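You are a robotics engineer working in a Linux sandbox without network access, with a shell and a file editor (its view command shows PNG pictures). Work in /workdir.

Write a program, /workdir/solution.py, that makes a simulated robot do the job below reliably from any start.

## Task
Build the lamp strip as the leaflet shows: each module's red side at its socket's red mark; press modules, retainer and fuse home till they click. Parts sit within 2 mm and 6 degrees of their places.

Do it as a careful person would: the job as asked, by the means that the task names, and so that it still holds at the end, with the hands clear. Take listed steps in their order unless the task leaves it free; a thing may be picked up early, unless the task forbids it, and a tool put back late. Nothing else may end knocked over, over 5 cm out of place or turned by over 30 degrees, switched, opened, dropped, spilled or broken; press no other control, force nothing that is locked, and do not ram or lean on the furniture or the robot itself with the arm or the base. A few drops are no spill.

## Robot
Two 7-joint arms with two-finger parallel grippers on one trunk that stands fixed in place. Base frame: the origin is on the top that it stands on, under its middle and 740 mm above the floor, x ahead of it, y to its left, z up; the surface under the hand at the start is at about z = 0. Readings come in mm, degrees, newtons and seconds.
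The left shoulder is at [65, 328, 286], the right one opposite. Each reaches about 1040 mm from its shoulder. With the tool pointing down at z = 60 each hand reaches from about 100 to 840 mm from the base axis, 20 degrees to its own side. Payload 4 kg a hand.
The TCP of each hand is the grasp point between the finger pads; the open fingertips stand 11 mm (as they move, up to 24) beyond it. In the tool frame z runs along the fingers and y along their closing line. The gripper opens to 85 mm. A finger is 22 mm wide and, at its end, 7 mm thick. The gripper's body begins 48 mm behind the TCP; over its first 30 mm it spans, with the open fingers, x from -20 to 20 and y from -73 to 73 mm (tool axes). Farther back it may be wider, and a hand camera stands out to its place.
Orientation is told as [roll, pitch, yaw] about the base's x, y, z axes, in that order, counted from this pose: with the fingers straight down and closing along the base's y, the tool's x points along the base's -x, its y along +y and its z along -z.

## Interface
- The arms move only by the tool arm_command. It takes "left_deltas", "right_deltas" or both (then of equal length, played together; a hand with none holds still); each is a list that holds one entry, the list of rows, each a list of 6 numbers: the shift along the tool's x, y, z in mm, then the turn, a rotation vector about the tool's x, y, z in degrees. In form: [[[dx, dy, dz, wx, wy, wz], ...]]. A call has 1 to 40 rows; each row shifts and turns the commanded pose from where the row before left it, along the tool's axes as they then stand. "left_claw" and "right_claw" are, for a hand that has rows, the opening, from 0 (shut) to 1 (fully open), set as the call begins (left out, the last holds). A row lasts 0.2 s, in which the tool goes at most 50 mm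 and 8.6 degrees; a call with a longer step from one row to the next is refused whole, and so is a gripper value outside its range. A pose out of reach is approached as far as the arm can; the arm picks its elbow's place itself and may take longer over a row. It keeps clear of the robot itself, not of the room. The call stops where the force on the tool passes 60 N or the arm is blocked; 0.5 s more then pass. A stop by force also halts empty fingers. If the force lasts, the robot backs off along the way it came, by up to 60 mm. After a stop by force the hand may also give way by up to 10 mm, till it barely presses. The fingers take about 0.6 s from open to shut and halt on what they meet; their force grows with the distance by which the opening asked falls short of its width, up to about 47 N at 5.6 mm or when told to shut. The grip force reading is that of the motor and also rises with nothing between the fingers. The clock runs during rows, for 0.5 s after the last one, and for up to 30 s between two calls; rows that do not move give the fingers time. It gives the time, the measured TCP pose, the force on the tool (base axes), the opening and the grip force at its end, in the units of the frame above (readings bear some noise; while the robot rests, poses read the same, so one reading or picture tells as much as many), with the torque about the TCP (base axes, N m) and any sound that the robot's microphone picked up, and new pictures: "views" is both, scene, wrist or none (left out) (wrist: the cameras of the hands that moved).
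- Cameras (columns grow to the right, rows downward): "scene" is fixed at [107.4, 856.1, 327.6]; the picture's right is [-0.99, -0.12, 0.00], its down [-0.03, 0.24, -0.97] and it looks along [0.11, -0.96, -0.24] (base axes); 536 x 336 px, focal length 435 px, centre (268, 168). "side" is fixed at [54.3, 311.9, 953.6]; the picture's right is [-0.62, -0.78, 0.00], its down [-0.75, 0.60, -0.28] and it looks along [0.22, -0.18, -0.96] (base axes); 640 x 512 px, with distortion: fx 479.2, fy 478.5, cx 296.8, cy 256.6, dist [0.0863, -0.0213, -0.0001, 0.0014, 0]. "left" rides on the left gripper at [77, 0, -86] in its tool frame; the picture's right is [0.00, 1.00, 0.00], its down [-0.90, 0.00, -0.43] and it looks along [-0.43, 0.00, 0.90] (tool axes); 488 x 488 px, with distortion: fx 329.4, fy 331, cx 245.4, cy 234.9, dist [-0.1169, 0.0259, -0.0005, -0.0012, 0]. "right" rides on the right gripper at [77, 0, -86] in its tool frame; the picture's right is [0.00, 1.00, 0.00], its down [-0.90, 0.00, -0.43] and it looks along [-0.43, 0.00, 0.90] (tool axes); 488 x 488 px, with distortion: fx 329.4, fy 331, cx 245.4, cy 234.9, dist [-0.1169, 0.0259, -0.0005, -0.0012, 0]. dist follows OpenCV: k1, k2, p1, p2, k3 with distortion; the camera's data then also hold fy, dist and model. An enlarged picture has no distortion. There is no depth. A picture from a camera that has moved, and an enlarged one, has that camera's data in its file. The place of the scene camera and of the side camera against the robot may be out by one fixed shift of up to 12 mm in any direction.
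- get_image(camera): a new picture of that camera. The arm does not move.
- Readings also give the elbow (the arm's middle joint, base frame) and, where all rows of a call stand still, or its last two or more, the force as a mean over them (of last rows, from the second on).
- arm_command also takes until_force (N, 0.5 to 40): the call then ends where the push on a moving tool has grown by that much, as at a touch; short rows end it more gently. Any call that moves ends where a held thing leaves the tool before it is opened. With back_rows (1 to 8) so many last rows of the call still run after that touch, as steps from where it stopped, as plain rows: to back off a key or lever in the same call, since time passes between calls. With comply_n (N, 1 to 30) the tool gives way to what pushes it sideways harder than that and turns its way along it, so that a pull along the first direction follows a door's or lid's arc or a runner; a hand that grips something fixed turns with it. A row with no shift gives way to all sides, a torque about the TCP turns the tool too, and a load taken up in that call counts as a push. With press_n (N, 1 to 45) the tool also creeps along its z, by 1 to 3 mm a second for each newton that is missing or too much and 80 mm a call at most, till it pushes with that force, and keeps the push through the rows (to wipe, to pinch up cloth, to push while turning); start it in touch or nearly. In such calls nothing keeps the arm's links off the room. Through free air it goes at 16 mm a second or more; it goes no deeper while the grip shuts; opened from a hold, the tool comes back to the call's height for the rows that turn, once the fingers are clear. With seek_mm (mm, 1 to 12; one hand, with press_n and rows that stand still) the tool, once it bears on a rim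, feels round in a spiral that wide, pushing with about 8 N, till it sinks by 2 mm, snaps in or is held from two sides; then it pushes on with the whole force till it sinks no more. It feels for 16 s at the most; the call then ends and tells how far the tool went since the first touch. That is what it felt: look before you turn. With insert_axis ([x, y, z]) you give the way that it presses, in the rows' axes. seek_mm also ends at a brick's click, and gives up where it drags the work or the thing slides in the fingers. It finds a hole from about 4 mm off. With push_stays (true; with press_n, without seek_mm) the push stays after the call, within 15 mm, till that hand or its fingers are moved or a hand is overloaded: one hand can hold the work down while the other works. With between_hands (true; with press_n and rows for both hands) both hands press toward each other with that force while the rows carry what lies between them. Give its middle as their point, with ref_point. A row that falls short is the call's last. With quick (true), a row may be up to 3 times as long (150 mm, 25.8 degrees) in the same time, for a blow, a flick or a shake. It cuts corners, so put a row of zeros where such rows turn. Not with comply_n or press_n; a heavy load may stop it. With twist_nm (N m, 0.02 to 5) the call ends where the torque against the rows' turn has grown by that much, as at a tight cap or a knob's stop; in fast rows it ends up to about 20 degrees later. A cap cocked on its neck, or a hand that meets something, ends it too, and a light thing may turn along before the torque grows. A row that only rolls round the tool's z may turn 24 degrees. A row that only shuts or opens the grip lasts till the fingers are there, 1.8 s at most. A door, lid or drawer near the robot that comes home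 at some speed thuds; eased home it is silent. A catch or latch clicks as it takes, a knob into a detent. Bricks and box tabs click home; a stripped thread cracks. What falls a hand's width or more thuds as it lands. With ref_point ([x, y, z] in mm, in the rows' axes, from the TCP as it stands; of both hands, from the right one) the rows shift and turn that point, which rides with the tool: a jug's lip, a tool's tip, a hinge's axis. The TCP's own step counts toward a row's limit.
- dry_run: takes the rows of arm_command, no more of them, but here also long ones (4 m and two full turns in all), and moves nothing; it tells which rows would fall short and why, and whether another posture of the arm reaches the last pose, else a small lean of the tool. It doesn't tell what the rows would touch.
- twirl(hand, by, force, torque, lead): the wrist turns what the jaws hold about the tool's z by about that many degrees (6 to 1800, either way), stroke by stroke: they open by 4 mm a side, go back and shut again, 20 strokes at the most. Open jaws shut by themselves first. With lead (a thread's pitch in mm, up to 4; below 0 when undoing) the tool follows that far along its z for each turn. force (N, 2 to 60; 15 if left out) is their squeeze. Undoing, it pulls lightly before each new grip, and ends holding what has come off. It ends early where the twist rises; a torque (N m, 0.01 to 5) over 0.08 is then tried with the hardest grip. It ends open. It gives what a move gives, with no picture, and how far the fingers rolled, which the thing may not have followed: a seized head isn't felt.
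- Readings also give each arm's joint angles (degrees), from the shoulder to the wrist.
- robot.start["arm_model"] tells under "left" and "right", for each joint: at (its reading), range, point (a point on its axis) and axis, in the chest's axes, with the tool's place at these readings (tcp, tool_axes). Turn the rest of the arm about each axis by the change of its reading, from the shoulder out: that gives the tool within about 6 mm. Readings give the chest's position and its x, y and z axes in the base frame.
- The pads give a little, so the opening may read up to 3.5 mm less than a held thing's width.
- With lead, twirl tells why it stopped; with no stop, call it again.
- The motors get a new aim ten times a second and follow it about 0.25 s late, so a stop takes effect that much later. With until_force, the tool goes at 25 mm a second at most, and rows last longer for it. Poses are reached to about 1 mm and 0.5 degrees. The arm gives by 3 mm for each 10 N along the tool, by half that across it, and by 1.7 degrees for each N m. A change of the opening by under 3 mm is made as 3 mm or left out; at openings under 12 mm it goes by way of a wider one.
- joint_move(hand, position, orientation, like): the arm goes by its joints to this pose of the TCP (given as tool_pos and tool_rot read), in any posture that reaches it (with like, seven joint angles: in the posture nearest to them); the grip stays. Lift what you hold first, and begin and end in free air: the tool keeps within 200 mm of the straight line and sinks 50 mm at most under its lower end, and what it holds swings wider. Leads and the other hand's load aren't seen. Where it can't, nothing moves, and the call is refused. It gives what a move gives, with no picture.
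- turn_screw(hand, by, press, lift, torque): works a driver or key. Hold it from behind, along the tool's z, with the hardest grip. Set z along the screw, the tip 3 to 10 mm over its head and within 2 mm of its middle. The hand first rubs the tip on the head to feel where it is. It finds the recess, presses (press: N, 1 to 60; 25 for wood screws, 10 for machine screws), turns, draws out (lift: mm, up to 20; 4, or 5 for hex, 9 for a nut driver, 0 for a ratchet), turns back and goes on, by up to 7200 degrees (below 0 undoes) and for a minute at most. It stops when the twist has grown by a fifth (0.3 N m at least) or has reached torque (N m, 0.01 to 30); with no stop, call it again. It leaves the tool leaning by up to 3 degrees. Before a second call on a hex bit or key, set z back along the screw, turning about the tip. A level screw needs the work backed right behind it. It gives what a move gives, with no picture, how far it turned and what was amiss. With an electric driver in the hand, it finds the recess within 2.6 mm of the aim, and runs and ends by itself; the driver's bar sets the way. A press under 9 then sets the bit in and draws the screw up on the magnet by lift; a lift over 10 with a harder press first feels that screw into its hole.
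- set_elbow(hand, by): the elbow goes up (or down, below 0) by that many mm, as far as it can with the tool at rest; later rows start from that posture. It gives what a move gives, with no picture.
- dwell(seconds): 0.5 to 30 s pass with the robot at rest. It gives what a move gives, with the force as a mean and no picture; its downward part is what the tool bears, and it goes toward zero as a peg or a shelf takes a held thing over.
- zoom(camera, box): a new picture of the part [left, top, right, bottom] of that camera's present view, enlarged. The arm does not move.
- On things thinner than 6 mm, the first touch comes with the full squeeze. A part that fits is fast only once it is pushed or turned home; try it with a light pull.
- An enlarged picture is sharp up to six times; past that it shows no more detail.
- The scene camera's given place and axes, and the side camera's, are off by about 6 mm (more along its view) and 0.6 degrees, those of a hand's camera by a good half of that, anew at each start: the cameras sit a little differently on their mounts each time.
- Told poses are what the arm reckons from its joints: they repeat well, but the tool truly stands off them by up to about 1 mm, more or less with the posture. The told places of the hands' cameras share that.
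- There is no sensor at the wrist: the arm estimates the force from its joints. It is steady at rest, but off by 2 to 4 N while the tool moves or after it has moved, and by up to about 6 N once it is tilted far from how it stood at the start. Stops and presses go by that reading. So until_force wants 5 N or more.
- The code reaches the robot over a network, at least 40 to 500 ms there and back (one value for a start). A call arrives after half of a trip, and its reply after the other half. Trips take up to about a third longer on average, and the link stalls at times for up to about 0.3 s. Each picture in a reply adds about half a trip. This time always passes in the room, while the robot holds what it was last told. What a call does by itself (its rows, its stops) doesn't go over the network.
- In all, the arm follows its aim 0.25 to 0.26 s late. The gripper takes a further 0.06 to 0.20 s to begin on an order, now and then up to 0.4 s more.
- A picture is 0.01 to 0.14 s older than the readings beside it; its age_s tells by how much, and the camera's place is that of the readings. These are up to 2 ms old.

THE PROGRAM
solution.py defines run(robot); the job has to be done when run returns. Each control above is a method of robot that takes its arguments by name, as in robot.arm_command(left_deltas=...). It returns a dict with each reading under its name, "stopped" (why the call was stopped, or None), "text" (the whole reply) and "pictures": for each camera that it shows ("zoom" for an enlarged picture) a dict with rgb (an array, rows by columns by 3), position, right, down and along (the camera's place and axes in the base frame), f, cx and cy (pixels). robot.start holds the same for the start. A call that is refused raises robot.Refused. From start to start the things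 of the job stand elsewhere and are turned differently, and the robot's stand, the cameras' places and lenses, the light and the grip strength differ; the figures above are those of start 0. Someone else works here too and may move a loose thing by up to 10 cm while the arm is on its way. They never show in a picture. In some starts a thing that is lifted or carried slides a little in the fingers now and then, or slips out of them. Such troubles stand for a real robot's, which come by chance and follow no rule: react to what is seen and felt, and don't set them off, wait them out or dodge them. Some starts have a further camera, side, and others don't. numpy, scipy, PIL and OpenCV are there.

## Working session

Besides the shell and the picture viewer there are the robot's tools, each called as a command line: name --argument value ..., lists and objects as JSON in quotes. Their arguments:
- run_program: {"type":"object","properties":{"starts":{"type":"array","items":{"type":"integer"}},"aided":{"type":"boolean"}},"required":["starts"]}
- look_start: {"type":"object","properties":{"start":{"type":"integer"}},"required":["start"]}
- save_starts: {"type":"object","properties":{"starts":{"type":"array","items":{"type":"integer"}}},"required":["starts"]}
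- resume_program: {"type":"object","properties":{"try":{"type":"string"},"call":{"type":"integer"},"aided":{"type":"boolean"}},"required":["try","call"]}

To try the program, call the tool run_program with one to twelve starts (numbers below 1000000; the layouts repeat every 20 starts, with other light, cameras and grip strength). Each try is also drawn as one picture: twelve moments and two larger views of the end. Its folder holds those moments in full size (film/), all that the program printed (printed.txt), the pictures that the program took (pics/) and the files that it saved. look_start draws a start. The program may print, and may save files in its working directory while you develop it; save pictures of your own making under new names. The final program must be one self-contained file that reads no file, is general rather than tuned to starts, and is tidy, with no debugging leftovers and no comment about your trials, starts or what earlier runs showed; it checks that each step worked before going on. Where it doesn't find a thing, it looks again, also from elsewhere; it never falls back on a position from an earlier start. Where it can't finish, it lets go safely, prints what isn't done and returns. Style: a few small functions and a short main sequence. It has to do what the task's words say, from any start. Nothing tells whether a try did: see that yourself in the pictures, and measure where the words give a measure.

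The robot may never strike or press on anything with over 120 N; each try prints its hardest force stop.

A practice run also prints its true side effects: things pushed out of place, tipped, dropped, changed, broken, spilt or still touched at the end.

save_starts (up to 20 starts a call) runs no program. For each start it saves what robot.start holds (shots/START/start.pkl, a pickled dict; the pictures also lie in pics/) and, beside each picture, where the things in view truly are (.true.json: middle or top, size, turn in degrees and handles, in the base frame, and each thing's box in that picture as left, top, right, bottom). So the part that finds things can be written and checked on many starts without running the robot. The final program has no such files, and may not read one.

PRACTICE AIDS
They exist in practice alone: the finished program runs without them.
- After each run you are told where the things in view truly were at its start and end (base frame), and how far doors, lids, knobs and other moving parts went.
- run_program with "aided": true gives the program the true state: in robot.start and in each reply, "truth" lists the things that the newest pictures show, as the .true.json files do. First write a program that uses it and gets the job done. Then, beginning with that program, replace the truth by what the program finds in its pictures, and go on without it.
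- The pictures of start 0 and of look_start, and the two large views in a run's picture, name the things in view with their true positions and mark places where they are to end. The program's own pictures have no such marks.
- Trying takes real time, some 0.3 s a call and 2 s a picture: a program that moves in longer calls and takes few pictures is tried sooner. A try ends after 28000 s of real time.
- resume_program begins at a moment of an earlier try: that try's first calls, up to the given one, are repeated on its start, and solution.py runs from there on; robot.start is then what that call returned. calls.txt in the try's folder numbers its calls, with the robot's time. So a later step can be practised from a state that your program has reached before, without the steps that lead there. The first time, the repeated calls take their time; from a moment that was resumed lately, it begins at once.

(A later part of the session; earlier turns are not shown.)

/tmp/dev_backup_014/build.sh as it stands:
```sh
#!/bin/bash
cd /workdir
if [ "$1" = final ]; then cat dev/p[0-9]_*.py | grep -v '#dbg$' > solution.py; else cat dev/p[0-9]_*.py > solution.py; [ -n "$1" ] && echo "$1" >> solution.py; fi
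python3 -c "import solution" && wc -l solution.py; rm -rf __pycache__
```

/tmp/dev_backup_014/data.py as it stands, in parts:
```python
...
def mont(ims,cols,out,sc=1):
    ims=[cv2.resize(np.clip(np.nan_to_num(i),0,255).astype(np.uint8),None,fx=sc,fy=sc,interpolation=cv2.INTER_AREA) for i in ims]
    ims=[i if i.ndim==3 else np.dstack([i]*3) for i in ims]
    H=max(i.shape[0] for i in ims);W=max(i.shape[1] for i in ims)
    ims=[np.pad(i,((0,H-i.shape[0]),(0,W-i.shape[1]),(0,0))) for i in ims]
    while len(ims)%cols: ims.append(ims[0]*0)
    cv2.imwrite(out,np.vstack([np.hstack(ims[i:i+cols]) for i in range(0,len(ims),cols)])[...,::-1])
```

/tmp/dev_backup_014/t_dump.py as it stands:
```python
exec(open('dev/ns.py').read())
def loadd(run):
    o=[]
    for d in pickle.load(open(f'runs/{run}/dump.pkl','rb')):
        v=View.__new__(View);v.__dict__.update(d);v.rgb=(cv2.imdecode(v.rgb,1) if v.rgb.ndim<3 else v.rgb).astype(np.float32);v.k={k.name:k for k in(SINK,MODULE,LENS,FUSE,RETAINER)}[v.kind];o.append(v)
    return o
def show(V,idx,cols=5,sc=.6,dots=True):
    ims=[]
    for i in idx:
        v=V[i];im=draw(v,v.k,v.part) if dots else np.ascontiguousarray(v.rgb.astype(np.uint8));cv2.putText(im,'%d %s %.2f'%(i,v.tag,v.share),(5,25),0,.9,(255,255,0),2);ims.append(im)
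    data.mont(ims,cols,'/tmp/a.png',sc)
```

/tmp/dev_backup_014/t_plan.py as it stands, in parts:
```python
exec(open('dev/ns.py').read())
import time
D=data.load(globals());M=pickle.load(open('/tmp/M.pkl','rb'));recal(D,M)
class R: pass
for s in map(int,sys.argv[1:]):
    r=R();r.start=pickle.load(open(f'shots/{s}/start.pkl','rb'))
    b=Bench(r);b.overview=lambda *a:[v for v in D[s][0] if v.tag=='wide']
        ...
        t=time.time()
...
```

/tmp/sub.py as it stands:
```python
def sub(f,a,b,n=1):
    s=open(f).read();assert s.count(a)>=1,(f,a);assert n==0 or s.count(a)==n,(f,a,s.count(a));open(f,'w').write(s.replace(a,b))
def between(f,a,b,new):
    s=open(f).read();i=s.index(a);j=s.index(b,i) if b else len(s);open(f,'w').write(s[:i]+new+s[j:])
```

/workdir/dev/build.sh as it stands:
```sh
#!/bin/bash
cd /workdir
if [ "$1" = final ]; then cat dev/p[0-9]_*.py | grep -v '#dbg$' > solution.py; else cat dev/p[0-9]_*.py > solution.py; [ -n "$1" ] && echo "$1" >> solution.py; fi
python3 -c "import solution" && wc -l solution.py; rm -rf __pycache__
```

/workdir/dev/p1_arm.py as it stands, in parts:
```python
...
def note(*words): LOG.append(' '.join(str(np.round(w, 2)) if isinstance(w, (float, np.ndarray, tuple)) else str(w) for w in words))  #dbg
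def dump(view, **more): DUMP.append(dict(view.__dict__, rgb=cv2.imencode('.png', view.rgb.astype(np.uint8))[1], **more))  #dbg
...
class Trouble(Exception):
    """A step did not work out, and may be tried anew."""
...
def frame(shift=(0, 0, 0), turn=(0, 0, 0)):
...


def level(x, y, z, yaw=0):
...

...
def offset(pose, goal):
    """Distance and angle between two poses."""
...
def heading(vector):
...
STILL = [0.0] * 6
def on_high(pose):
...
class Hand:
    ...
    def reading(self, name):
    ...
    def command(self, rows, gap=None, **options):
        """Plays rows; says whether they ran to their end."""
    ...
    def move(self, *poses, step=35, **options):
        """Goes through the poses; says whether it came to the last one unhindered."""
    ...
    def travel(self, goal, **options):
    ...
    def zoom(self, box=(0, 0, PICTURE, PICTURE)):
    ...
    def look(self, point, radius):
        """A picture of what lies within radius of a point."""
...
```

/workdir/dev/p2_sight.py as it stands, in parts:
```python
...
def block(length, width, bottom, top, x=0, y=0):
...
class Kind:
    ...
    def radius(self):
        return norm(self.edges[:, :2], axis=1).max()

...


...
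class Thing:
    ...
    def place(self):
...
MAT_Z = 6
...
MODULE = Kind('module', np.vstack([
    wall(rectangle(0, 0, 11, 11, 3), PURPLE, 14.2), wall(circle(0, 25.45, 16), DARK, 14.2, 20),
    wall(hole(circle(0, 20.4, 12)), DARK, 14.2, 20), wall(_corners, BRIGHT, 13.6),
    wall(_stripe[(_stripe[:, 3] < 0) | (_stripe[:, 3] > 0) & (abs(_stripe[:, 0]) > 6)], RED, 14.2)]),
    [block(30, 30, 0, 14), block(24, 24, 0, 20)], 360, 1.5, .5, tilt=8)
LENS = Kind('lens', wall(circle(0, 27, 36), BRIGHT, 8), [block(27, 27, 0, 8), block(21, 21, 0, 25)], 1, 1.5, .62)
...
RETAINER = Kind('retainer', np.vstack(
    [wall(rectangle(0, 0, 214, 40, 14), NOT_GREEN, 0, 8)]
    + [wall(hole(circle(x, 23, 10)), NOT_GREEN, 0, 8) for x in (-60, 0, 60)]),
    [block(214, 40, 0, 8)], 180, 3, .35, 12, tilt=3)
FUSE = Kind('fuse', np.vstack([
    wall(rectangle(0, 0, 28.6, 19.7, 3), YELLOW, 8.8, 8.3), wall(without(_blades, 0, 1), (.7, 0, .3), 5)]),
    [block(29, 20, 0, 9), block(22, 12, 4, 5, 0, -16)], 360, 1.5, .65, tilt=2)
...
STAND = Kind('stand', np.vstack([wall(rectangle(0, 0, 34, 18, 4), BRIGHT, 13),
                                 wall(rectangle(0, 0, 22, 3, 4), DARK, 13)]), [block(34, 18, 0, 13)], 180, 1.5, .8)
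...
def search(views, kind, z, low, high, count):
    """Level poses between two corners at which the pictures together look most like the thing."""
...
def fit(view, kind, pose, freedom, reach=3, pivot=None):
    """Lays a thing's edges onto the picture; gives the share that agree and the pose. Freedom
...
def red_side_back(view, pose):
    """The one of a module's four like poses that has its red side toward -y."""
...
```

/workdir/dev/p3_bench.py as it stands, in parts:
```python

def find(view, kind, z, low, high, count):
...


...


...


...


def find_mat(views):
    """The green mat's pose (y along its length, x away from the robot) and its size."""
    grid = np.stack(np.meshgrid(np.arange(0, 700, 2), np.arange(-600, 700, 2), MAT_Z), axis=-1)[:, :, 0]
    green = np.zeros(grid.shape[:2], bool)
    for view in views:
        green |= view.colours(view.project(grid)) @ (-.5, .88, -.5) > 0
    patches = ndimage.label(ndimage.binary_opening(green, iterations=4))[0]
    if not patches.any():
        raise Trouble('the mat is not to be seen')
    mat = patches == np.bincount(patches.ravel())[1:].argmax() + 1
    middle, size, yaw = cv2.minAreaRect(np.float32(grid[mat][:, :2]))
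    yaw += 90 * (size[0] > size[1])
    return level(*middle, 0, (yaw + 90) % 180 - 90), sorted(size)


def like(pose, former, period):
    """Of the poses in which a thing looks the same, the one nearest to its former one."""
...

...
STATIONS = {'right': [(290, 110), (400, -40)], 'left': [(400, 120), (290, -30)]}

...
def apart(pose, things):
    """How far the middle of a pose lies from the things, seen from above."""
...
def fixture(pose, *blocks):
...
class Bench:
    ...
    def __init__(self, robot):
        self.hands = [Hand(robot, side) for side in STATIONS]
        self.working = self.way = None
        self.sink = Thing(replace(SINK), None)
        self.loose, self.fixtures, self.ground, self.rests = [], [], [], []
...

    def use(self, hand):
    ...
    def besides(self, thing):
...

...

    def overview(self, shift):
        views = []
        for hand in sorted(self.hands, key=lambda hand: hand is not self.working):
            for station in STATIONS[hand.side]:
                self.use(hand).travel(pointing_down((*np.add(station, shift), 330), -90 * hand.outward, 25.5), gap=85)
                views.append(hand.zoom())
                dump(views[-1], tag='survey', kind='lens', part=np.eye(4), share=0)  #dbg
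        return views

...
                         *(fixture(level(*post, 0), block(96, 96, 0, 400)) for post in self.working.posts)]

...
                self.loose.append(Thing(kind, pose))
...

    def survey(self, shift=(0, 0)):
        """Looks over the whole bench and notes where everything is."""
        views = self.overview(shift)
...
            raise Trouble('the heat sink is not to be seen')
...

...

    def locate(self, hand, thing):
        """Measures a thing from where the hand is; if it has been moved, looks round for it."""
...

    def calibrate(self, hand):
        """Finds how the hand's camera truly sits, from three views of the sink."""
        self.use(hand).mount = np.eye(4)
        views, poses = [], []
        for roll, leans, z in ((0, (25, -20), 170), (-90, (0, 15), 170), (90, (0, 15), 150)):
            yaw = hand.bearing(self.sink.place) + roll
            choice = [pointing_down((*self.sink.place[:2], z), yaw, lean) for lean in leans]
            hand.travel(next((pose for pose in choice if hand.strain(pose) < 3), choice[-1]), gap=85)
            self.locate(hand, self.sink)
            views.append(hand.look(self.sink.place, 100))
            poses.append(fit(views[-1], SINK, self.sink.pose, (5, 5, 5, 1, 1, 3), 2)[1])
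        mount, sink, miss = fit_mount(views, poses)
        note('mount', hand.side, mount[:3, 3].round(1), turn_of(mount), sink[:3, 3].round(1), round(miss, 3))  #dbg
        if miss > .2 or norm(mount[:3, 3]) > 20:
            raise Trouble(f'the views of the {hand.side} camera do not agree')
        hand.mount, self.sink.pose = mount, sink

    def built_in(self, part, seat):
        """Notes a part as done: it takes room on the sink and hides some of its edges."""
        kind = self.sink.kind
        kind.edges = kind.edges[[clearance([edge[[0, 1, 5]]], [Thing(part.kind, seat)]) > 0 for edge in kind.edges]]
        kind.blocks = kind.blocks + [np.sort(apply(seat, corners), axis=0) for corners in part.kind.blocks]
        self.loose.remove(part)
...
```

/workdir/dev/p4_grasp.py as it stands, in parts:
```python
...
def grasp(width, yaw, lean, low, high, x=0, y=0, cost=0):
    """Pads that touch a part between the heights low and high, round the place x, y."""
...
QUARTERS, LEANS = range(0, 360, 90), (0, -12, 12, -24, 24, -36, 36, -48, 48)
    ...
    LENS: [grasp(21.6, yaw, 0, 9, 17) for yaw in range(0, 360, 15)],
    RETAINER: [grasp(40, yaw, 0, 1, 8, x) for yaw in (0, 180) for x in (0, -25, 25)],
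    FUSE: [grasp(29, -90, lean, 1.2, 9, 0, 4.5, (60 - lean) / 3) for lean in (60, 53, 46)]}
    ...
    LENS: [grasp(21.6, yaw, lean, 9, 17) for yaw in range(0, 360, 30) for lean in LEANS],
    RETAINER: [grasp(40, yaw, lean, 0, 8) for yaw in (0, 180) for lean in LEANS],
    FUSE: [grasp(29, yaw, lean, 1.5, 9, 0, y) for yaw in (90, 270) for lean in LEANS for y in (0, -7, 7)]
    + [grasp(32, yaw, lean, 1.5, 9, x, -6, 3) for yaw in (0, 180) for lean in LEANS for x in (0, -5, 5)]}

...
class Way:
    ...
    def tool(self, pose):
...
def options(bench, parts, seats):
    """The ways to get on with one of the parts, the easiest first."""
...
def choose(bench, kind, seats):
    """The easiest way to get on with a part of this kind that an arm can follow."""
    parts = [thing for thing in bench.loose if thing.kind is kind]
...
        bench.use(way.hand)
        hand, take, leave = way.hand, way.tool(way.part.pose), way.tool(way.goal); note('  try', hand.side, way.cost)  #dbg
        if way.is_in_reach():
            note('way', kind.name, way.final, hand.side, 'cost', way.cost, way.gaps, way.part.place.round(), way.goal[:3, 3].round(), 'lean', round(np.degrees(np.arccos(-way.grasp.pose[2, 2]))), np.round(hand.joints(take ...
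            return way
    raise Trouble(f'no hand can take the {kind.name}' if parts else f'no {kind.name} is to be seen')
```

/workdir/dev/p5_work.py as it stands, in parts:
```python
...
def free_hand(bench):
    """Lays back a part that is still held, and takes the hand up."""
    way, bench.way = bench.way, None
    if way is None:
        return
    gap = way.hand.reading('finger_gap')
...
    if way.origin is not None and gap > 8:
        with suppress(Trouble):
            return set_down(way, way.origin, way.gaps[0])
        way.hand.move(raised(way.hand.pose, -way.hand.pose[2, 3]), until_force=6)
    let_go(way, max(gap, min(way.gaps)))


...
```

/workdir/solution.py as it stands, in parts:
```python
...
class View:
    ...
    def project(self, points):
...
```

```bash
cd /workdir/dev; cat > /tmp/e5.py <<'EOF'
exec(open('/tmp/sub.py').read())
between('p3_bench.py', "def find(view, kind", "def find_mat", '''def find(view, kind, z, low, high, count):
    """Fits the thing at the likeliest places of a picture; gives the share and the pose of each fit."""
    return [fit(view, kind, pose, kind.freedom(3), 4) for pose in search([view], kind, z, low, high, count)]


def best_first(matches, kind):
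    return [pose for share, pose in sorted(matches, key=lambda match: -match[0]) if share >= kind.sure]


def find_laid_out(views, kind):
    """Poses at which any of the pictures shows the thing at its usual height."""
    return best_first([match for view in views
                       for match in find(view, kind, MAT_Z + kind.base, (0, -480), (560, 560), 8)], kind)


def find_fallen(views, kind, middle):
    """Poses at any height near a place at which two of the pictures agree in showing the thing."""
    def agreement(pose):
        fits = [fit(view, kind, pose, kind.freedom(.5), 4) for view in views]
        return np.mean(sorted(share / (1 + (offset(pose, fitted)[0] / 5) ** 2) for share, fitted in fits)[-2:])
    return best_first([(agreement(pose), pose) for z in range(MAT_Z, 82, 4)
                       for pose in search(views, kind, z, middle - 170, middle + 170, 3)], kind)


''')
sub('p2_sight.py', '''        return norm(self.edges[:, :2], axis=1).max()
''', '''        return norm(self.edges[:, :2], axis=1).max()

    def freedom(self, height):
        return 10, 10, height, self.tilt, self.tilt, 10
''')
sub('p3_bench.py', '''        self.loose, self.fixtures, self.ground, self.rests = [], [], [], []
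''', '''        self.loose, self.fixtures, self.ground, self.rests = [], [], [], []
        self.built = []         # the parts in the strip, with poses in the sink's frame
        self.dropped = set()    # the kinds of which a part may have fallen
''')
sub('p3_bench.py', '''    def overview(self, shift):''', '''    def twins(self, kind):
        """All known parts of a kind, loose or built in."""
        built = [Thing(part.kind, self.sink.pose @ part.pose) for part in self.built]
        return [thing for thing in self.loose + built if thing.kind is kind]

    def overview(self, shift):''')
between('p3_bench.py', "    def survey(self", "    def calibrate", '''    def lay_out(self, mat, size):
        """Notes what stands fast: the table, the mat, the leaflet behind it and the robot's posts."""
        self.mat, self.mat_size = mat, size
        self.ground = [fixture(mat, block(4000, 4000, -1, 0), block(*size, 0, MAT_Z))]
        leaflet = mat @ frame((size[0] / 2 + 15, 0, 0), (0, -58, 0))
        self.fixtures = [fixture(leaflet, block(330, size[1], -1, 0, 165)),
                         *(fixture(level(*post, 0), block(96, 96, 0, 400)) for post in self.working.posts)]

    def note_parts(self, views, kind):
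        fallen = find_fallen(views, kind, self.sink.place[:2]) if kind in self.dropped else []
        for index, pose in enumerate(fallen + find_laid_out(views, kind)):
            others = self.fixtures + self.twins(kind) if index < len(fallen) else self.besides(None)
            if len(self.twins(kind)) < PARTS[kind] and apart(pose, others) > 5:
                self.loose.append(Thing(kind, pose))
                note('found', kind.name, index < len(fallen), pose[:3, 3].round(1), round(heading(pose[:3, 0])))  #dbg

    def survey(self, shift=(0, 0)):
        """Looks over the whole bench and notes where everything is."""
        views = self.overview(shift)
        self.lay_out(*find_mat(views))
        sinks = [pose for pose in find_laid_out(views, self.sink.kind) if apart(pose, self.fixtures) > 5]
        if not sinks:
            raise Trouble('the heat sink is not to be seen')
        self.sink.pose, self.loose = sinks[0], []
        for kind, count in PARTS.items():
            if len(self.twins(kind)) < count:
                self.note_parts(views, kind)
        self.rests = self.rests or [replace(thing) for thing in self.twins(RETAINER)]

    def is_on_sink(self, thing):
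        return apart(thing.pose, [self.sink]) < 5

    def locate(self, hand, thing):
        """Measures a thing from where the hand is; if it has been moved, looks round for it."""
        kind, wide, (*middle, z) = thing.kind, hand.zoom(), thing.place
        fits = [fit(wide, kind, thing.pose, kind.freedom(5), 5)]
        if thing is self.sink or not self.is_on_sink(thing):
            fits += [(share, pose) for share, pose in find(wide, kind, z, np.add(middle, -130), np.add(middle, 130), 6)
                     if apart(pose, self.besides(thing)) > 5]
        poses = best_first([(share + .05 * (norm(pose[:2, 3] - middle) < 10), pose) for share, pose in fits], kind)
        if not poses:
            dump(wide, tag='lost', kind=kind.name, part=thing.pose, share=0)  #dbg
            raise Trouble(f'the {kind.name} is no longer where it was')
        pose = poses[0]
        view = wide if kind.radius > 50 else hand.look(pose[:3, 3], 40)
        if kind is MODULE:
            pose = red_side_back(view, fit(view, kind, pose, kind.freedom(5), 2)[1])
        share, pose = fit(view, kind, pose, kind.freedom(5), 2)
        note('located', kind.name, share, pose[:3, 3].round(1), round(heading(pose[:3, 0]), 1), 'moved', norm(pose[:2, 3] - middle))  #dbg
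        dump(view, tag='locate', kind=kind.name, part=pose, share=share)  #dbg
        if share < kind.sure:
            raise Trouble(f'the {kind.name} does not look as it should')
        thing.pose = like(pose, thing.pose, kind.period)

''')
sub('p3_bench.py', "        self.wanted = {RETAINER: 1, MODULE: 3, FUSE: 1, STAND: 1, LENS: 3}\n", "")
sub('p3_bench.py', "STATIONS = {", "PARTS = {RETAINER: 1, MODULE: 3, FUSE: 1, STAND: 1, LENS: 3}\nSTATIONS = {")
sub('p3_bench.py', "        self.wanted[part.kind] -= 1\n", "        self.built.append(Thing(part.kind, seat))\n")
sub('p4_grasp.py', "    for way in options(bench, parts, seats):", "    for way in options(bench, list(filter(bench.is_on_sink, parts)) or parts, seats):")
sub('p5_work.py', '''    gap = way.hand.reading('finger_gap')
    if way.origin is not None and gap > 8:
''', '''    gap = way.hand.reading('finger_gap')
    if way.origin is not None:
        bench.dropped.add(way.part.kind)
    if way.origin is not None and gap > 8:
''')
EOF
python3 /tmp/e5.py; ./build.sh; cd ..; python3 dev/t_plan.py 2 15
```

```text
1114 solution.pyTraceback (most recent call last):
  File "/workdir/dev/t_plan.py", line 8, in <module>
    LOG.clear();t=time.time();b.survey();print(s,'%.1f s'%(time.time()-t),[(l.split()[1][:3],l.split('[')[0].split()[-1],l.split(']')[0].split()[-1]) for l in LOG])
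                              ~~~~~~~~^^
  File "/workdir/dev/p3_bench.py", line 130, in survey
    self.lay_out(*find_mat(views))
    ~~~~~~~~~~~~^^^^^^^^^^^^^^^^^^
  File "/workdir/dev/p3_bench.py", line 117, in lay_out
    *(fixture(level(*post, 0), block(96, 96, 0, 400)) for post in self.working.posts)]
                                                                  ^^^^^^^^^^^^^^^^^^
AttributeError: 'NoneType' object has no attribute 'posts'
```

```bash
cd /workdir; sed -i 's/for post in self.working.posts/for post in self.hands[0].posts/' dev/p3_bench.py; python3 dev/t_plan.py 2 15; cat > dev/drop_hook.txt <<'EOF'

import random
_find_seat, _line_up, _DONE = find_seat, line_up, set()
def find_seat(bench, way, local):
    kind = way.part.kind
    rng = random.Random(int(bench.hands[0].robot.start['left_tool_pos'][0] * 10) + len(bench.built))
    if kind in DROP_KINDS and kind not in _DONE and len(bench.built) >= {MODULE: 1, LENS: 4}.get(kind, 0):
        _DONE.add(kind)
        hand = way.hand
        a, b = on_high(hand.pose), on_high(way.tool(bench.sink.pose @ local))
        share = rng.choice(DROP_SHARES)
        route = hand.route(a, b)
        hand.travel(b)
        back = (a[:3, 3] - b[:3, 3]) * [1, 1, 0]
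        hand.move(frame(back / norm(back) * share) @ b)
        note('DROP', kind.name, share, hand.pose[:3, 3])
        print('DROP', kind.name, share)
        hand.command([STILL] * 4, gap=way.grasp.width + 8)
        hand.command([STILL] * 4, gap=0)
        raise Trouble('dropped on purpose')
    return _find_seat(bench, way, local)
EOF
dev/build.sh "$(cat dev/drop_hook.txt)
DROP_KINDS, DROP_SHARES = (RETAINER, FUSE), (0, 10, 25, 45, 70)"
```

```text
2 13.6 s [('ret', 'False', '21.3'), ('mod', 'False', '7.1'), ('mod', 'False', '3.8'), ('mod', 'False', '1.7'), ('fus', 'False', '6.1'), ('sta', 'False', '5.'), ('len', 'False', '8.6'), ('len', 'False', '5.5'), ('len', 'False', '5.4')]
    way module True right cost 4.76 [44 44] [208. 325.   4.] [245. 171.  39.]  0  0.1 s
    way lens False left cost 7.04 [35.6 35.6] [ 56. -92.   5.] [377. 269.   6.]  24 => way lens True left cost 1.63 [35.6 35.6] [377. 269.   6.] [245.  51.  54.]  0  4.5 s
    way fuse False right cost 18.16 [46 46] [397. -93.   6.] [ 377. -178.    6.]  0  => way fuse True left cost 11.85 [43 43] [ 377. -178.    6.] [245. -14.  62.]  60 7.7 s
15 13.4 s [('ret', 'False', '19.4'), ('mod', 'False', '4.7'), ('mod', 'False', '0.2'), ('mod', 'False', '4.4'), ('fus', 'False', '3.3'), ('sta', 'False', '3.5'), ('len', 'False', '5.5'), ('len', 'False', '5.5'), ('len', 'False', '5.3')]
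    way module False left cost 7.33 [44 44] [248. 439.   4.] [190. -41.   6.]  24 => way module True right cost 2.64 [44 44] [190. -41.   6.] [245. 159.  37.]  0  8.7 s
    way module False right cost 15.77 [44 44] [142. 303.   0.] [ 331. -175.    6.]  24 => way module True right cost 1.72 [44 44] [ 331. -175.    6.] [245.  99.  38.]  0  4.0 s
    way fuse False right cost 14.05 [43 43] [298. -13.   3.] [ 377. -130.    6.]  0  => way fuse True left cost 13.23 [43 43] [ 377. -130.    6.] [244.  34.  61.]  46 7.4 s
1136 solution.py
```

run_program --starts '[39,40,43,44,45,46]'

```text
start 39: the program ran to its end; ended at 704 s after 325 calls; force stops 0; side effects: none; picture: runs/026_start39/film.png
truly, at the start (base frame, mm): finned heat sink middle [245.0, 140.0, 40.0], turned -90.0 degrees; frosted lens middle [102.0, 132.0, 13.0], turned -51.0 degrees; frosted lens middle [443.0, -103.0, 19.0], turned 10.0 degrees; frosted lens middle [438.0, 11.0, 19.0], turned 113.0 degrees; white lamp module middle [215.0, 330.0, 16.0], turned -90.0 degrees; white lamp module middle [263.0, 377.0, 16.0], turned 13.0 degrees; white lamp module middle [438.0, 285.0, 16.0], turned 170.0 degrees; black lens retainer middle [365.0, 140.0, 22.0], turned -90.0 degrees; yellow blade fuse middle [303.0, 195.0, 11.0], turned -8.0 degrees; lamp strip leaflet middle [575.0, 140.0, 133.0], turned -90.0 degrees; lamp strip kit board middle [305.0, 140.0, 10.0], turned -90.0 degrees; beige work t-shirt middle [325.0, 736.0, 41.0], its own corners (two of the hem, then the upper outer ends) [[189.0, 780.0, 2.0], [325.0, 755.0, 1.0], [239.0, 659.0, 3.0], [255.0, 815.0, 1.0]], the middle of its top edge [465.0, 727.0, 9.0], 13% lying open
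truly, at the end (base frame, mm): finned heat sink middle [244.0, 139.0, 40.0], turned -90.0 degrees; frosted lens middle [244.0, 220.0, 65.0], turned -38.0 degrees; frosted lens middle [244.0, 99.0, 65.0], turned 50.0 degrees; frosted lens middle [243.0, 159.0, 65.0], turned 143.0 degrees; white lamp module middle [244.0, 219.0, 48.0], turned -90.0 degrees; white lamp module middle [244.0, 99.0, 48.0], turned -90.0 degrees; white lamp module middle [244.0, 159.0, 48.0], turned -90.0 degrees; black lens retainer middle [309.0, 144.0, 17.0], turned -90.0 degrees; yellow blade fuse middle [304.0, 195.0, 10.0], turned -45.0 degrees; beige work t-shirt middle [325.0, 736.0, 41.0], its own corners (two of the hem, then the upper outer ends) [[189.0, 780.0, 2.0], [325.0, 755.0, 1.0], [239.0, 659.0, 3.0], [255.0, 815.0, 1.0]], the middle of its top edge [465.0, 727.0, 9.0], 13% lying open
DROP retainer 70
Trouble: dropped on purpose
Trouble: no hand can take the retainer
Trouble: no hand can take the retainer
Trouble: no hand can take the retainer
Trouble: no hand can take the retainer
Trouble: no hand can take the retainer
Not built in: retainer, fuse (no hand can take the retainer)

start 40: the program ran to its end; ended at 820 s after 344 calls; force stops 0; side effects: none; picture: runs/026_start40/film.png
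truly, at the start (base frame, mm): finned heat sink middle [245.0, 90.0, 40.0], turned -90.0 degrees; frosted lens middle [209.0, -243.0, 19.0], turned 52.0 degrees; frosted lens middle [381.0, -147.0, 19.0], turned 8.0 degrees; frosted lens middle [426.0, -9.0, 19.0], turned -58.0 degrees; white lamp module middle [170.0, 295.0, 16.0], turned 132.0 degrees; white lamp module middle [288.0, 364.0, 16.0], turned 86.0 degrees; white lamp module middle [385.0, 285.0, 16.0], turned -154.0 degrees; black lens retainer middle [365.0, 90.0, 22.0], turned -90.0 degrees; yellow blade fuse middle [443.0, -118.0, 11.0], turned 47.0 degrees; lamp strip leaflet middle [586.0, 71.0, 133.0], turned -89.0 degrees; lamp strip kit board middle [305.0, 90.0, 10.0], turned -90.0 degrees; beige work t-shirt middle [325.0, 686.0, 41.0], its own corners (two of the hem, then the upper outer ends) [[189.0, 730.0, 2.0], [325.0, 705.0, 1.0], [239.0, 609.0, 3.0], [255.0, 765.0, 1.0]], the middle of its top edge [465.0, 677.0, 9.0], 13% lying open
truly, at the end (base frame, mm): finned heat sink middle [244.0, 88.0, 40.0], turned -90.0 degrees; frosted lens middle [243.0, 48.0, 65.0], turned 1.0 degrees; frosted lens middle [244.0, 108.0, 65.0], turned 18.0 degrees; frosted lens middle [244.0, 168.0, 65.0], turned 47.0 degrees; white lamp module middle [244.0, 108.0, 48.0], turned -90.0 degrees; white lamp module middle [244.0, 48.0, 48.0], turned -90.0 degrees; white lamp module middle [244.0, 168.0, 48.0], turned -90.0 degrees; black lens retainer middle [311.0, 98.0, 10.0], turned -90.0 degrees; yellow blade fuse middle [443.0, -118.0, 11.0], turned 48.0 degrees; beige work t-shirt middle [325.0, 686.0, 41.0], its own corners (two of the hem, then the upper outer ends) [[189.0, 730.0, 2.0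], [325.0, 705.0, 1.0], [239.0, 609.0, 3.0], [255.0, 765.0, 1.0]], the middle of its top edge [465.0, 677.0, 9.0], 13% lying open
DROP retainer 70
Trouble: dropped on purpose
Trouble: no hand can take the retainer
Trouble: no hand can take the retainer
Trouble: no hand can take the retainer
Trouble: no hand can take the retainer
Trouble: no hand can take the retainer
Not built in: retainer, fuse (no hand can take the retainer)

start 43: the program ran to its end; ended at 753 s after 316 calls; force stops 0; side effects: none; picture: runs/026_start43/film.png
truly, at the start (base frame, mm): finned heat sink middle [297.0, 51.0, 40.0], turned -89.0 degrees; frosted lens middle [267.0, -249.0, 19.0], turned -157.0 degrees; frosted lens middle [400.0, -233.0, 19.0], turned 166.0 degrees; frosted lens middle [335.0, -157.0, 19.0], turned -15.0 degrees; white lamp module middle [230.0, 308.0, 16.0], turned 99.0 degrees; white lamp module middle [291.0, 329.0, 16.0], turned 177.0 degrees; white lamp module middle [412.0, 207.0, 16.0], turned -19.0 degrees; black lens retainer middle [417.0, 53.0, 22.0], turned -89.0 degrees; yellow blade fuse middle [488.0, -138.0, 11.0], turned 134.0 degrees; lamp strip leaflet middle [625.0, 40.0, 133.0], turned -90.0 degrees; lamp strip kit board middle [357.0, 52.0, 10.0], turned -89.0 degrees
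truly, at the end (base frame, mm): finned heat sink middle [296.0, 49.0, 40.0], turned -89.0 degrees; frosted lens middle [296.0, 69.0, 65.0], turned 134.0 degrees; frosted lens middle [297.0, 9.0, 65.0], turned -180.0 degrees; frosted lens middle [295.0, 129.0, 65.0], turned -55.0 degrees; white lamp module middle [297.0, 9.0, 48.0], turned -90.0 degrees; white lamp module middle [296.0, 69.0, 48.0], turned -89.0 degrees; white lamp module middle [295.0, 129.0, 48.0], turned -89.0 degrees; black lens retainer middle [366.0, 60.0, 10.0], turned -89.0 degrees; yellow blade fuse middle [488.0, -138.0, 11.0], turned 135.0 degrees; beige work t-shirt middle [375.0, 636.0, 41.0], its own corners (two of the hem, then the upper outer ends) [[239.0, 680.0, 2.0], [375.0, 655.0, 1.0], [289.0, 559.0, 3.0], [305.0, 715.0, 1.0]], the middle of its top edge [515.0, 627.0, 9.0], 13% lying open
Trouble: the lens has been moved
DROP retainer 70
Trouble: dropped on purpose
Trouble: no hand can take the retainer
Trouble: no hand can take the retainer
Trouble: no hand can take the retainer
Trouble: no hand can take the retainer
Trouble: no hand can take the retainer
Not built in: retainer, fuse (no hand can take the retainer)

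start 44: the program ran to its end; ended at 792 s after 304 calls; force stops 0; side effects: none; picture: runs/026_start44/film.png
truly, at the start (base frame, mm): finned heat sink middle [295.0, 40.0, 40.0], turned -90.0 degrees; frosted lens middle [165.0, 93.0, 13.0], turned -177.0 degrees; frosted lens middle [292.0, -189.0, 19.0], turned 165.0 degrees; frosted lens middle [475.0, -35.0, 19.0], turned -3.0 degrees; white lamp module middle [216.0, 134.0, 16.0], turned -93.0 degrees; white lamp module middle [254.0, 240.0, 16.0], turned -133.0 degrees; white lamp module middle [433.0, 188.0, 16.0], turned 127.0 degrees; black lens retainer middle [415.0, 40.0, 22.0], turned -90.0 degrees; yellow blade fuse middle [418.0, -103.0, 11.0], turned 101.0 degrees; lamp strip leaflet middle [632.0, -10.0, 133.0], turned -88.0 degrees; lamp strip kit board middle [355.0, 40.0, 10.0], turned -90.0 degrees
truly, at the end (base frame, mm): finned heat sink middle [294.0, 38.0, 40.0], turned -90.0 degrees; frosted lens middle [294.0, 118.0, 65.0], turned -152.0 degrees; frosted lens middle [294.0, -3.0, 65.0], turned 163.0 degrees; frosted lens middle [294.0, 58.0, 65.0], turned 56.0 degrees; white lamp module middle [293.0, 58.0, 48.0], turned -90.0 degrees; white lamp module middle [293.0, 118.0, 48.0], turned -91.0 degrees; white lamp module middle [294.0, -2.0, 48.0], turned -90.0 degrees; black lens retainer middle [362.0, 48.0, 10.0], turned -90.0 degrees; yellow blade fuse middle [418.0, -103.0, 11.0], turned 102.0 degrees; beige work t-shirt middle [375.0, 636.0, 41.0], its own corners (two of the hem, then the upper outer ends) [[239.0, 680.0, 2.0], [375.0, 655.0, 1.0], [289.0, 559.0, 3.0], [305.0, 715.0, 1.0]], the middle of its top edge [514.0, 627.0, 9.0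], 13% lying open
DROP retainer 70
Trouble: dropped on purpose
Trouble: no hand can take the retainer
Trouble: no hand can take the retainer
Trouble: no hand can take the retainer
Trouble: no hand can take the retainer
Trouble: no hand can take the retainer
Not built in: retainer, fuse (no hand can take the retainer)

start 45: the program ran to its end; ended at 738 s after 301 calls; force stops 0; side effects: none; picture: runs/026_start45/film.png
truly, at the start (base frame, mm): finned heat sink middle [315.0, 41.0, 40.0], turned 81.0 degrees; frosted lens middle [194.0, -35.0, 13.0], turned 129.0 degrees; frosted lens middle [328.0, -203.0, 19.0], turned 29.0 degrees; frosted lens middle [477.0, -16.0, 19.0], turned 93.0 degrees; white lamp module middle [196.0, 184.0, 14.0], turned 81.0 degrees; white lamp module middle [291.0, 326.0, 16.0], turned -167.0 degrees; white lamp module middle [343.0, 214.0, 16.0], turned -141.0 degrees; black lens retainer middle [415.0, 40.0, 22.0], turned -90.0 degrees; yellow blade fuse middle [479.0, -125.0, 11.0], turned 140.0 degrees; lamp strip leaflet middle [631.0, 109.0, 133.0], turned -92.0 degrees; lamp strip kit board middle [355.0, 40.0, 10.0], turned -90.0 degrees
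truly, at the end (base frame, mm): finned heat sink middle [313.0, 40.0, 40.0], turned 80.0 degrees; frosted lens middle [310.0, 21.0, 65.0], turned 167.0 degrees; frosted lens middle [320.0, 80.0, 65.0], turned 64.0 degrees; frosted lens middle [300.0, -38.0, 65.0], turned 162.0 degrees; white lamp module middle [310.0, 20.0, 48.0], turned 80.0 degrees; white lamp module middle [320.0, 80.0, 48.0], turned 80.0 degrees; white lamp module middle [300.0, -39.0, 48.0], turned 81.0 degrees; black lens retainer middle [361.0, 34.0, 26.0], turned -98.0 degrees; yellow blade fuse middle [480.0, -125.0, 11.0], turned 140.0 degrees; beige work t-shirt middle [375.0, 636.0, 41.0], its own corners (two of the hem, then the upper outer ends) [[239.0, 680.0, 2.0], [375.0, 655.0, 1.0], [289.0, 559.0, 3.0], [305.0, 715.0, 1.0]], the middle of its top edge [515.0, 627.0, 9.0], 13% lying open
Trouble: the right hand did not arrive (stopped in row 5 (right hand): the held thing left the tool; the commanded pose is now the measured one)
Trouble: no retainer is to be seen
Trouble: the retainer is no longer where it was
Trouble: the retainer does not look as it should
Trouble: no retainer is to be seen
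Trouble: no retainer is to be seen
Not built in: retainer, fuse (no retainer is to be seen)

start 46: the program ran to its end; ended at 936 s after 441 calls; force stops 0; side effects: none; picture: runs/026_start46/film.png
truly, at the start (base frame, mm): finned heat sink middle [300.0, 95.0, 40.0], turned -90.0 degrees; frosted lens middle [161.0, 157.0, 13.0], turned -49.0 degrees; frosted lens middle [306.0, -208.0, 19.0], turned 142.0 degrees; frosted lens middle [466.0, -126.0, 19.0], turned -176.0 degrees; white lamp module middle [206.0, 233.0, 16.0], turned 150.0 degrees; white lamp module middle [263.0, 349.0, 16.0], turned 115.0 degrees; white lamp module middle [370.0, 174.0, 16.0], turned -98.0 degrees; black lens retainer middle [420.0, 96.0, 22.0], turned -90.0 degrees; yellow blade fuse middle [364.0, 65.0, 11.0], turned 27.0 degrees; lamp strip leaflet middle [627.0, 92.0, 133.0], turned -89.0 degrees; lamp strip kit board middle [360.0, 96.0, 10.0], turned -90.0 degrees
truly, at the end (base frame, mm): finned heat sink middle [298.0, 93.0, 40.0], turned -90.0 degrees; frosted lens middle [298.0, 173.0, 65.0], turned -27.0 degrees; frosted lens middle [299.0, 53.0, 65.0], turned 128.0 degrees; frosted lens middle [298.0, 113.0, 65.0], turned -75.0 degrees; white lamp module middle [298.0, 113.0, 48.0], turned -90.0 degrees; white lamp module middle [299.0, 53.0, 48.0], turned -89.0 degrees; white lamp module middle [298.0, 173.0, 48.0], turned -90.0 degrees; black lens retainer middle [298.0, 113.0, 66.0], turned -90.0 degrees; yellow blade fuse middle [297.0, -78.0, 21.0], turned -85.0 degrees; beige work t-shirt middle [375.0, 686.0, 41.0], its own corners (two of the hem, then the upper outer ends) [[239.0, 730.0, 2.0], [375.0, 705.0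, 1.0], [289.0, 609.0, 3.0], [305.0, 765.0, 1.0]], the middle of its top edge [515.0, 677.0, 9.0], 13% lying open
Trouble: the left hand did not arrive (stopped in row 5 (left hand): the held thing left the tool; the commanded pose is now the measured one)
Trouble: no fuse is to be seen
DROP fuse 70
Trouble: dropped on purpose
Trouble: no fuse is to be seen
Trouble: no fuse is to be seen
Trouble: no fuse is to be seen
Trouble: no fuse is to be seen
Not built in: fuse (no fuse is to be seen)
```

```bash
cd /workdir
grep -A12 "left the tool \[" runs/026_start46/log.txt | cut -c1-170; cat > /tmp/v.py <<'EOF'
exec(open('dev/t_dump.py').read())
ims=[]
def crop(v,p,r,n=300):
    u=v.project(np.array(p,float));h=r*v.focal/norm(v.camera[:3,3]-p)
    M=np.array([[n/2/h,0,n/2-u[0]*n/2/h],[0,n/2/h,n/2-u[1]*n/2/h]]);return cv2.warpAffine(v.rgb.astype(np.uint8),M,(n,n),flags=cv2.INTER_CUBIC)
for run,p,r in (('026_start45',(345,34,26),150),('026_start39',(300,144,17),150),('026_start46',(297,-78,21),60)):
    V=[v for v in loadd(run) if v.tag=='survey'][-4:]
    ims+=[crop(v,p,r) for v in V]
data.mont(ims,4,'/tmp/a.png',1)
EOF
python3 /tmp/v.py
```

```text
     >> 533.6 stopped in row 5 (left hand): the held thing left the tool []
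TROUBLE the left hand did not arrive (stopped in row 5 (left hand): the held thing left the tool; the commanded pose is now the measured one) at 533.6
UNFOLD left [-45.8, 22.7, -80.0, 99.4, 1.0, 62.6, 58.8]
found retainer True [379.9 100.1  14. ] 99
found stand False [ 422.2 -104.     3.4] 1
  try right 1.43
way retainer True right cost 1.43 [54 54] [380. 100.  14.] [301. 113.  60.] lean 0 [53. 48.  0. 87.  0. 45. 46.] [61. 41.  0. 92. -0. 48. 29.]
located retainer 0.56 [379.8  99.4  17.1] 97.8 moved 0.73
  hover 0.52 [2.42 0.56] [379.66  99.15  16.37]
  hover 0.48 [1.28 0.27] [379.56  99.49  16.31]
  hover 0.5 [0.88 0.55] [379.66  99.53  16.43]
  gap 40.0 52.4 [1.1, 1.8, 1.7]
  in hand 0.59 [-0.01  0.73  0.07] [-0.1   0.   -0.16]
```

View /tmp/a.png

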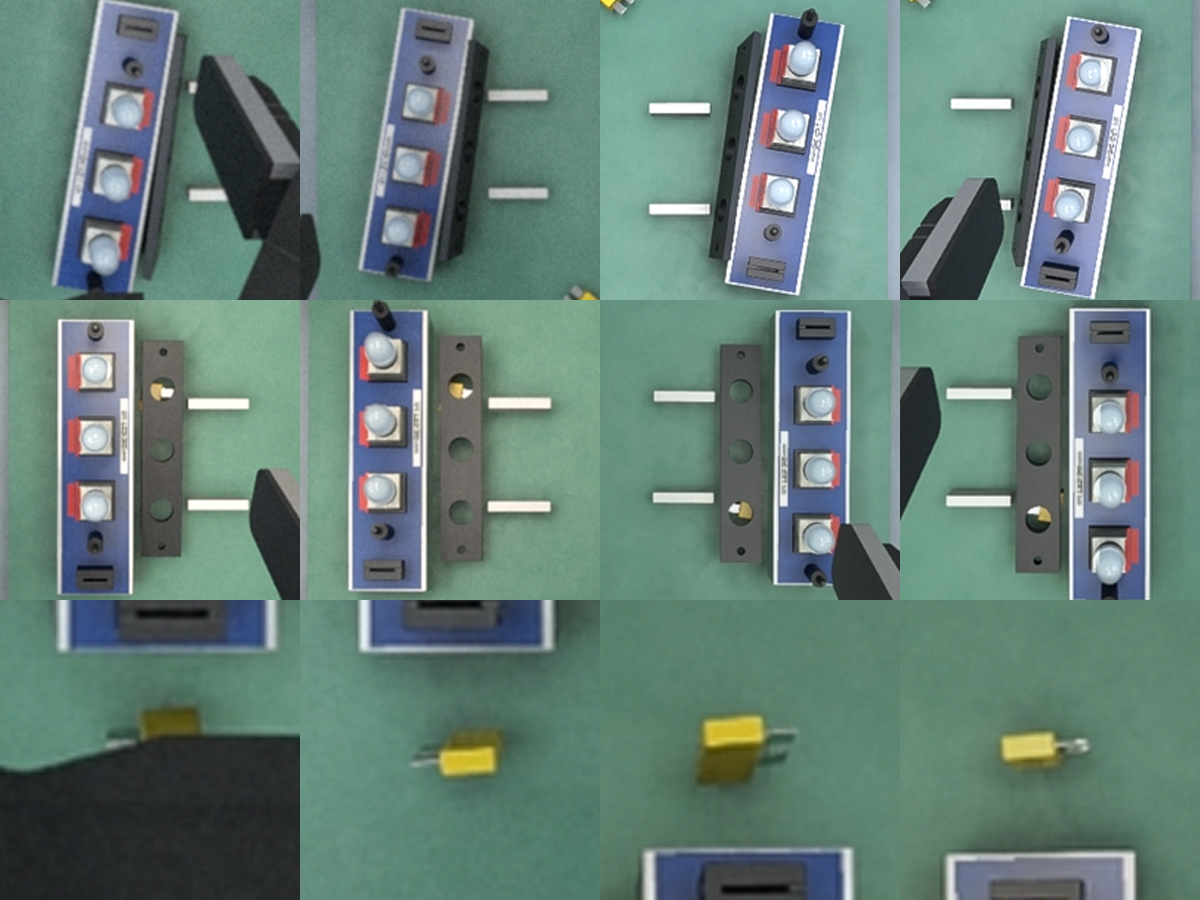

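```bash
cd /workdir/dev; cat > /tmp/e6.py <<'EOF'
exec(open('/tmp/sub.py').read())
sub('p4_grasp.py', "    RETAINER: [grasp(40, yaw, 0, 1, 8, x) for yaw in (0, 180) for x in (0, -25, 25)],",
 "    RETAINER: [grasp(40, yaw, 0, low, 8, x, cost=cost) for low, cost in ((-8, 0), (1, 4))\n               for x in (0, -25, 25) for yaw in (0, 180)],")
sub('p4_grasp.py', "    RETAINER: [grasp(40, yaw, lean, 0, 8) for yaw in (0, 180) for lean in LEANS],",
 "    RETAINER: [grasp(40, yaw, lean, .8, 8, x) for yaw in (0, 180) for lean in LEANS for x in (0, -45, 45, -90, 90)],")
sub('p4_grasp.py', "grasp(29, yaw, lean, 1.5, 9, 0, y)", "grasp(29, yaw, lean, 1, 9, 0, y)")
sub('p4_grasp.py', "grasp(32, yaw, lean, 1.5, 9, x, -6, 3)", "grasp(32, yaw, lean, 1, 9, x, -6, 3)")
EOF
python3 /tmp/e6.py; ./build.sh; grep -h "^  gap" ../runs/022*/log.txt | awk '{print $2}' | sort -n | uniq -c | tr '\n' ' '
```

```text
1115 solution.py
      1 21.1       6 21.2       2 21.4       7 21.6       1 21.7       1 21.8       4 22.0       3 22.1       2 25.6       2 28.7       8 28.8       3 28.9       1 29.3       6 29.9      22 30.0       1 30.4       1 32.0       1 32.1       1 39.9       5 40.0       1 40.1       1 40.2 
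```

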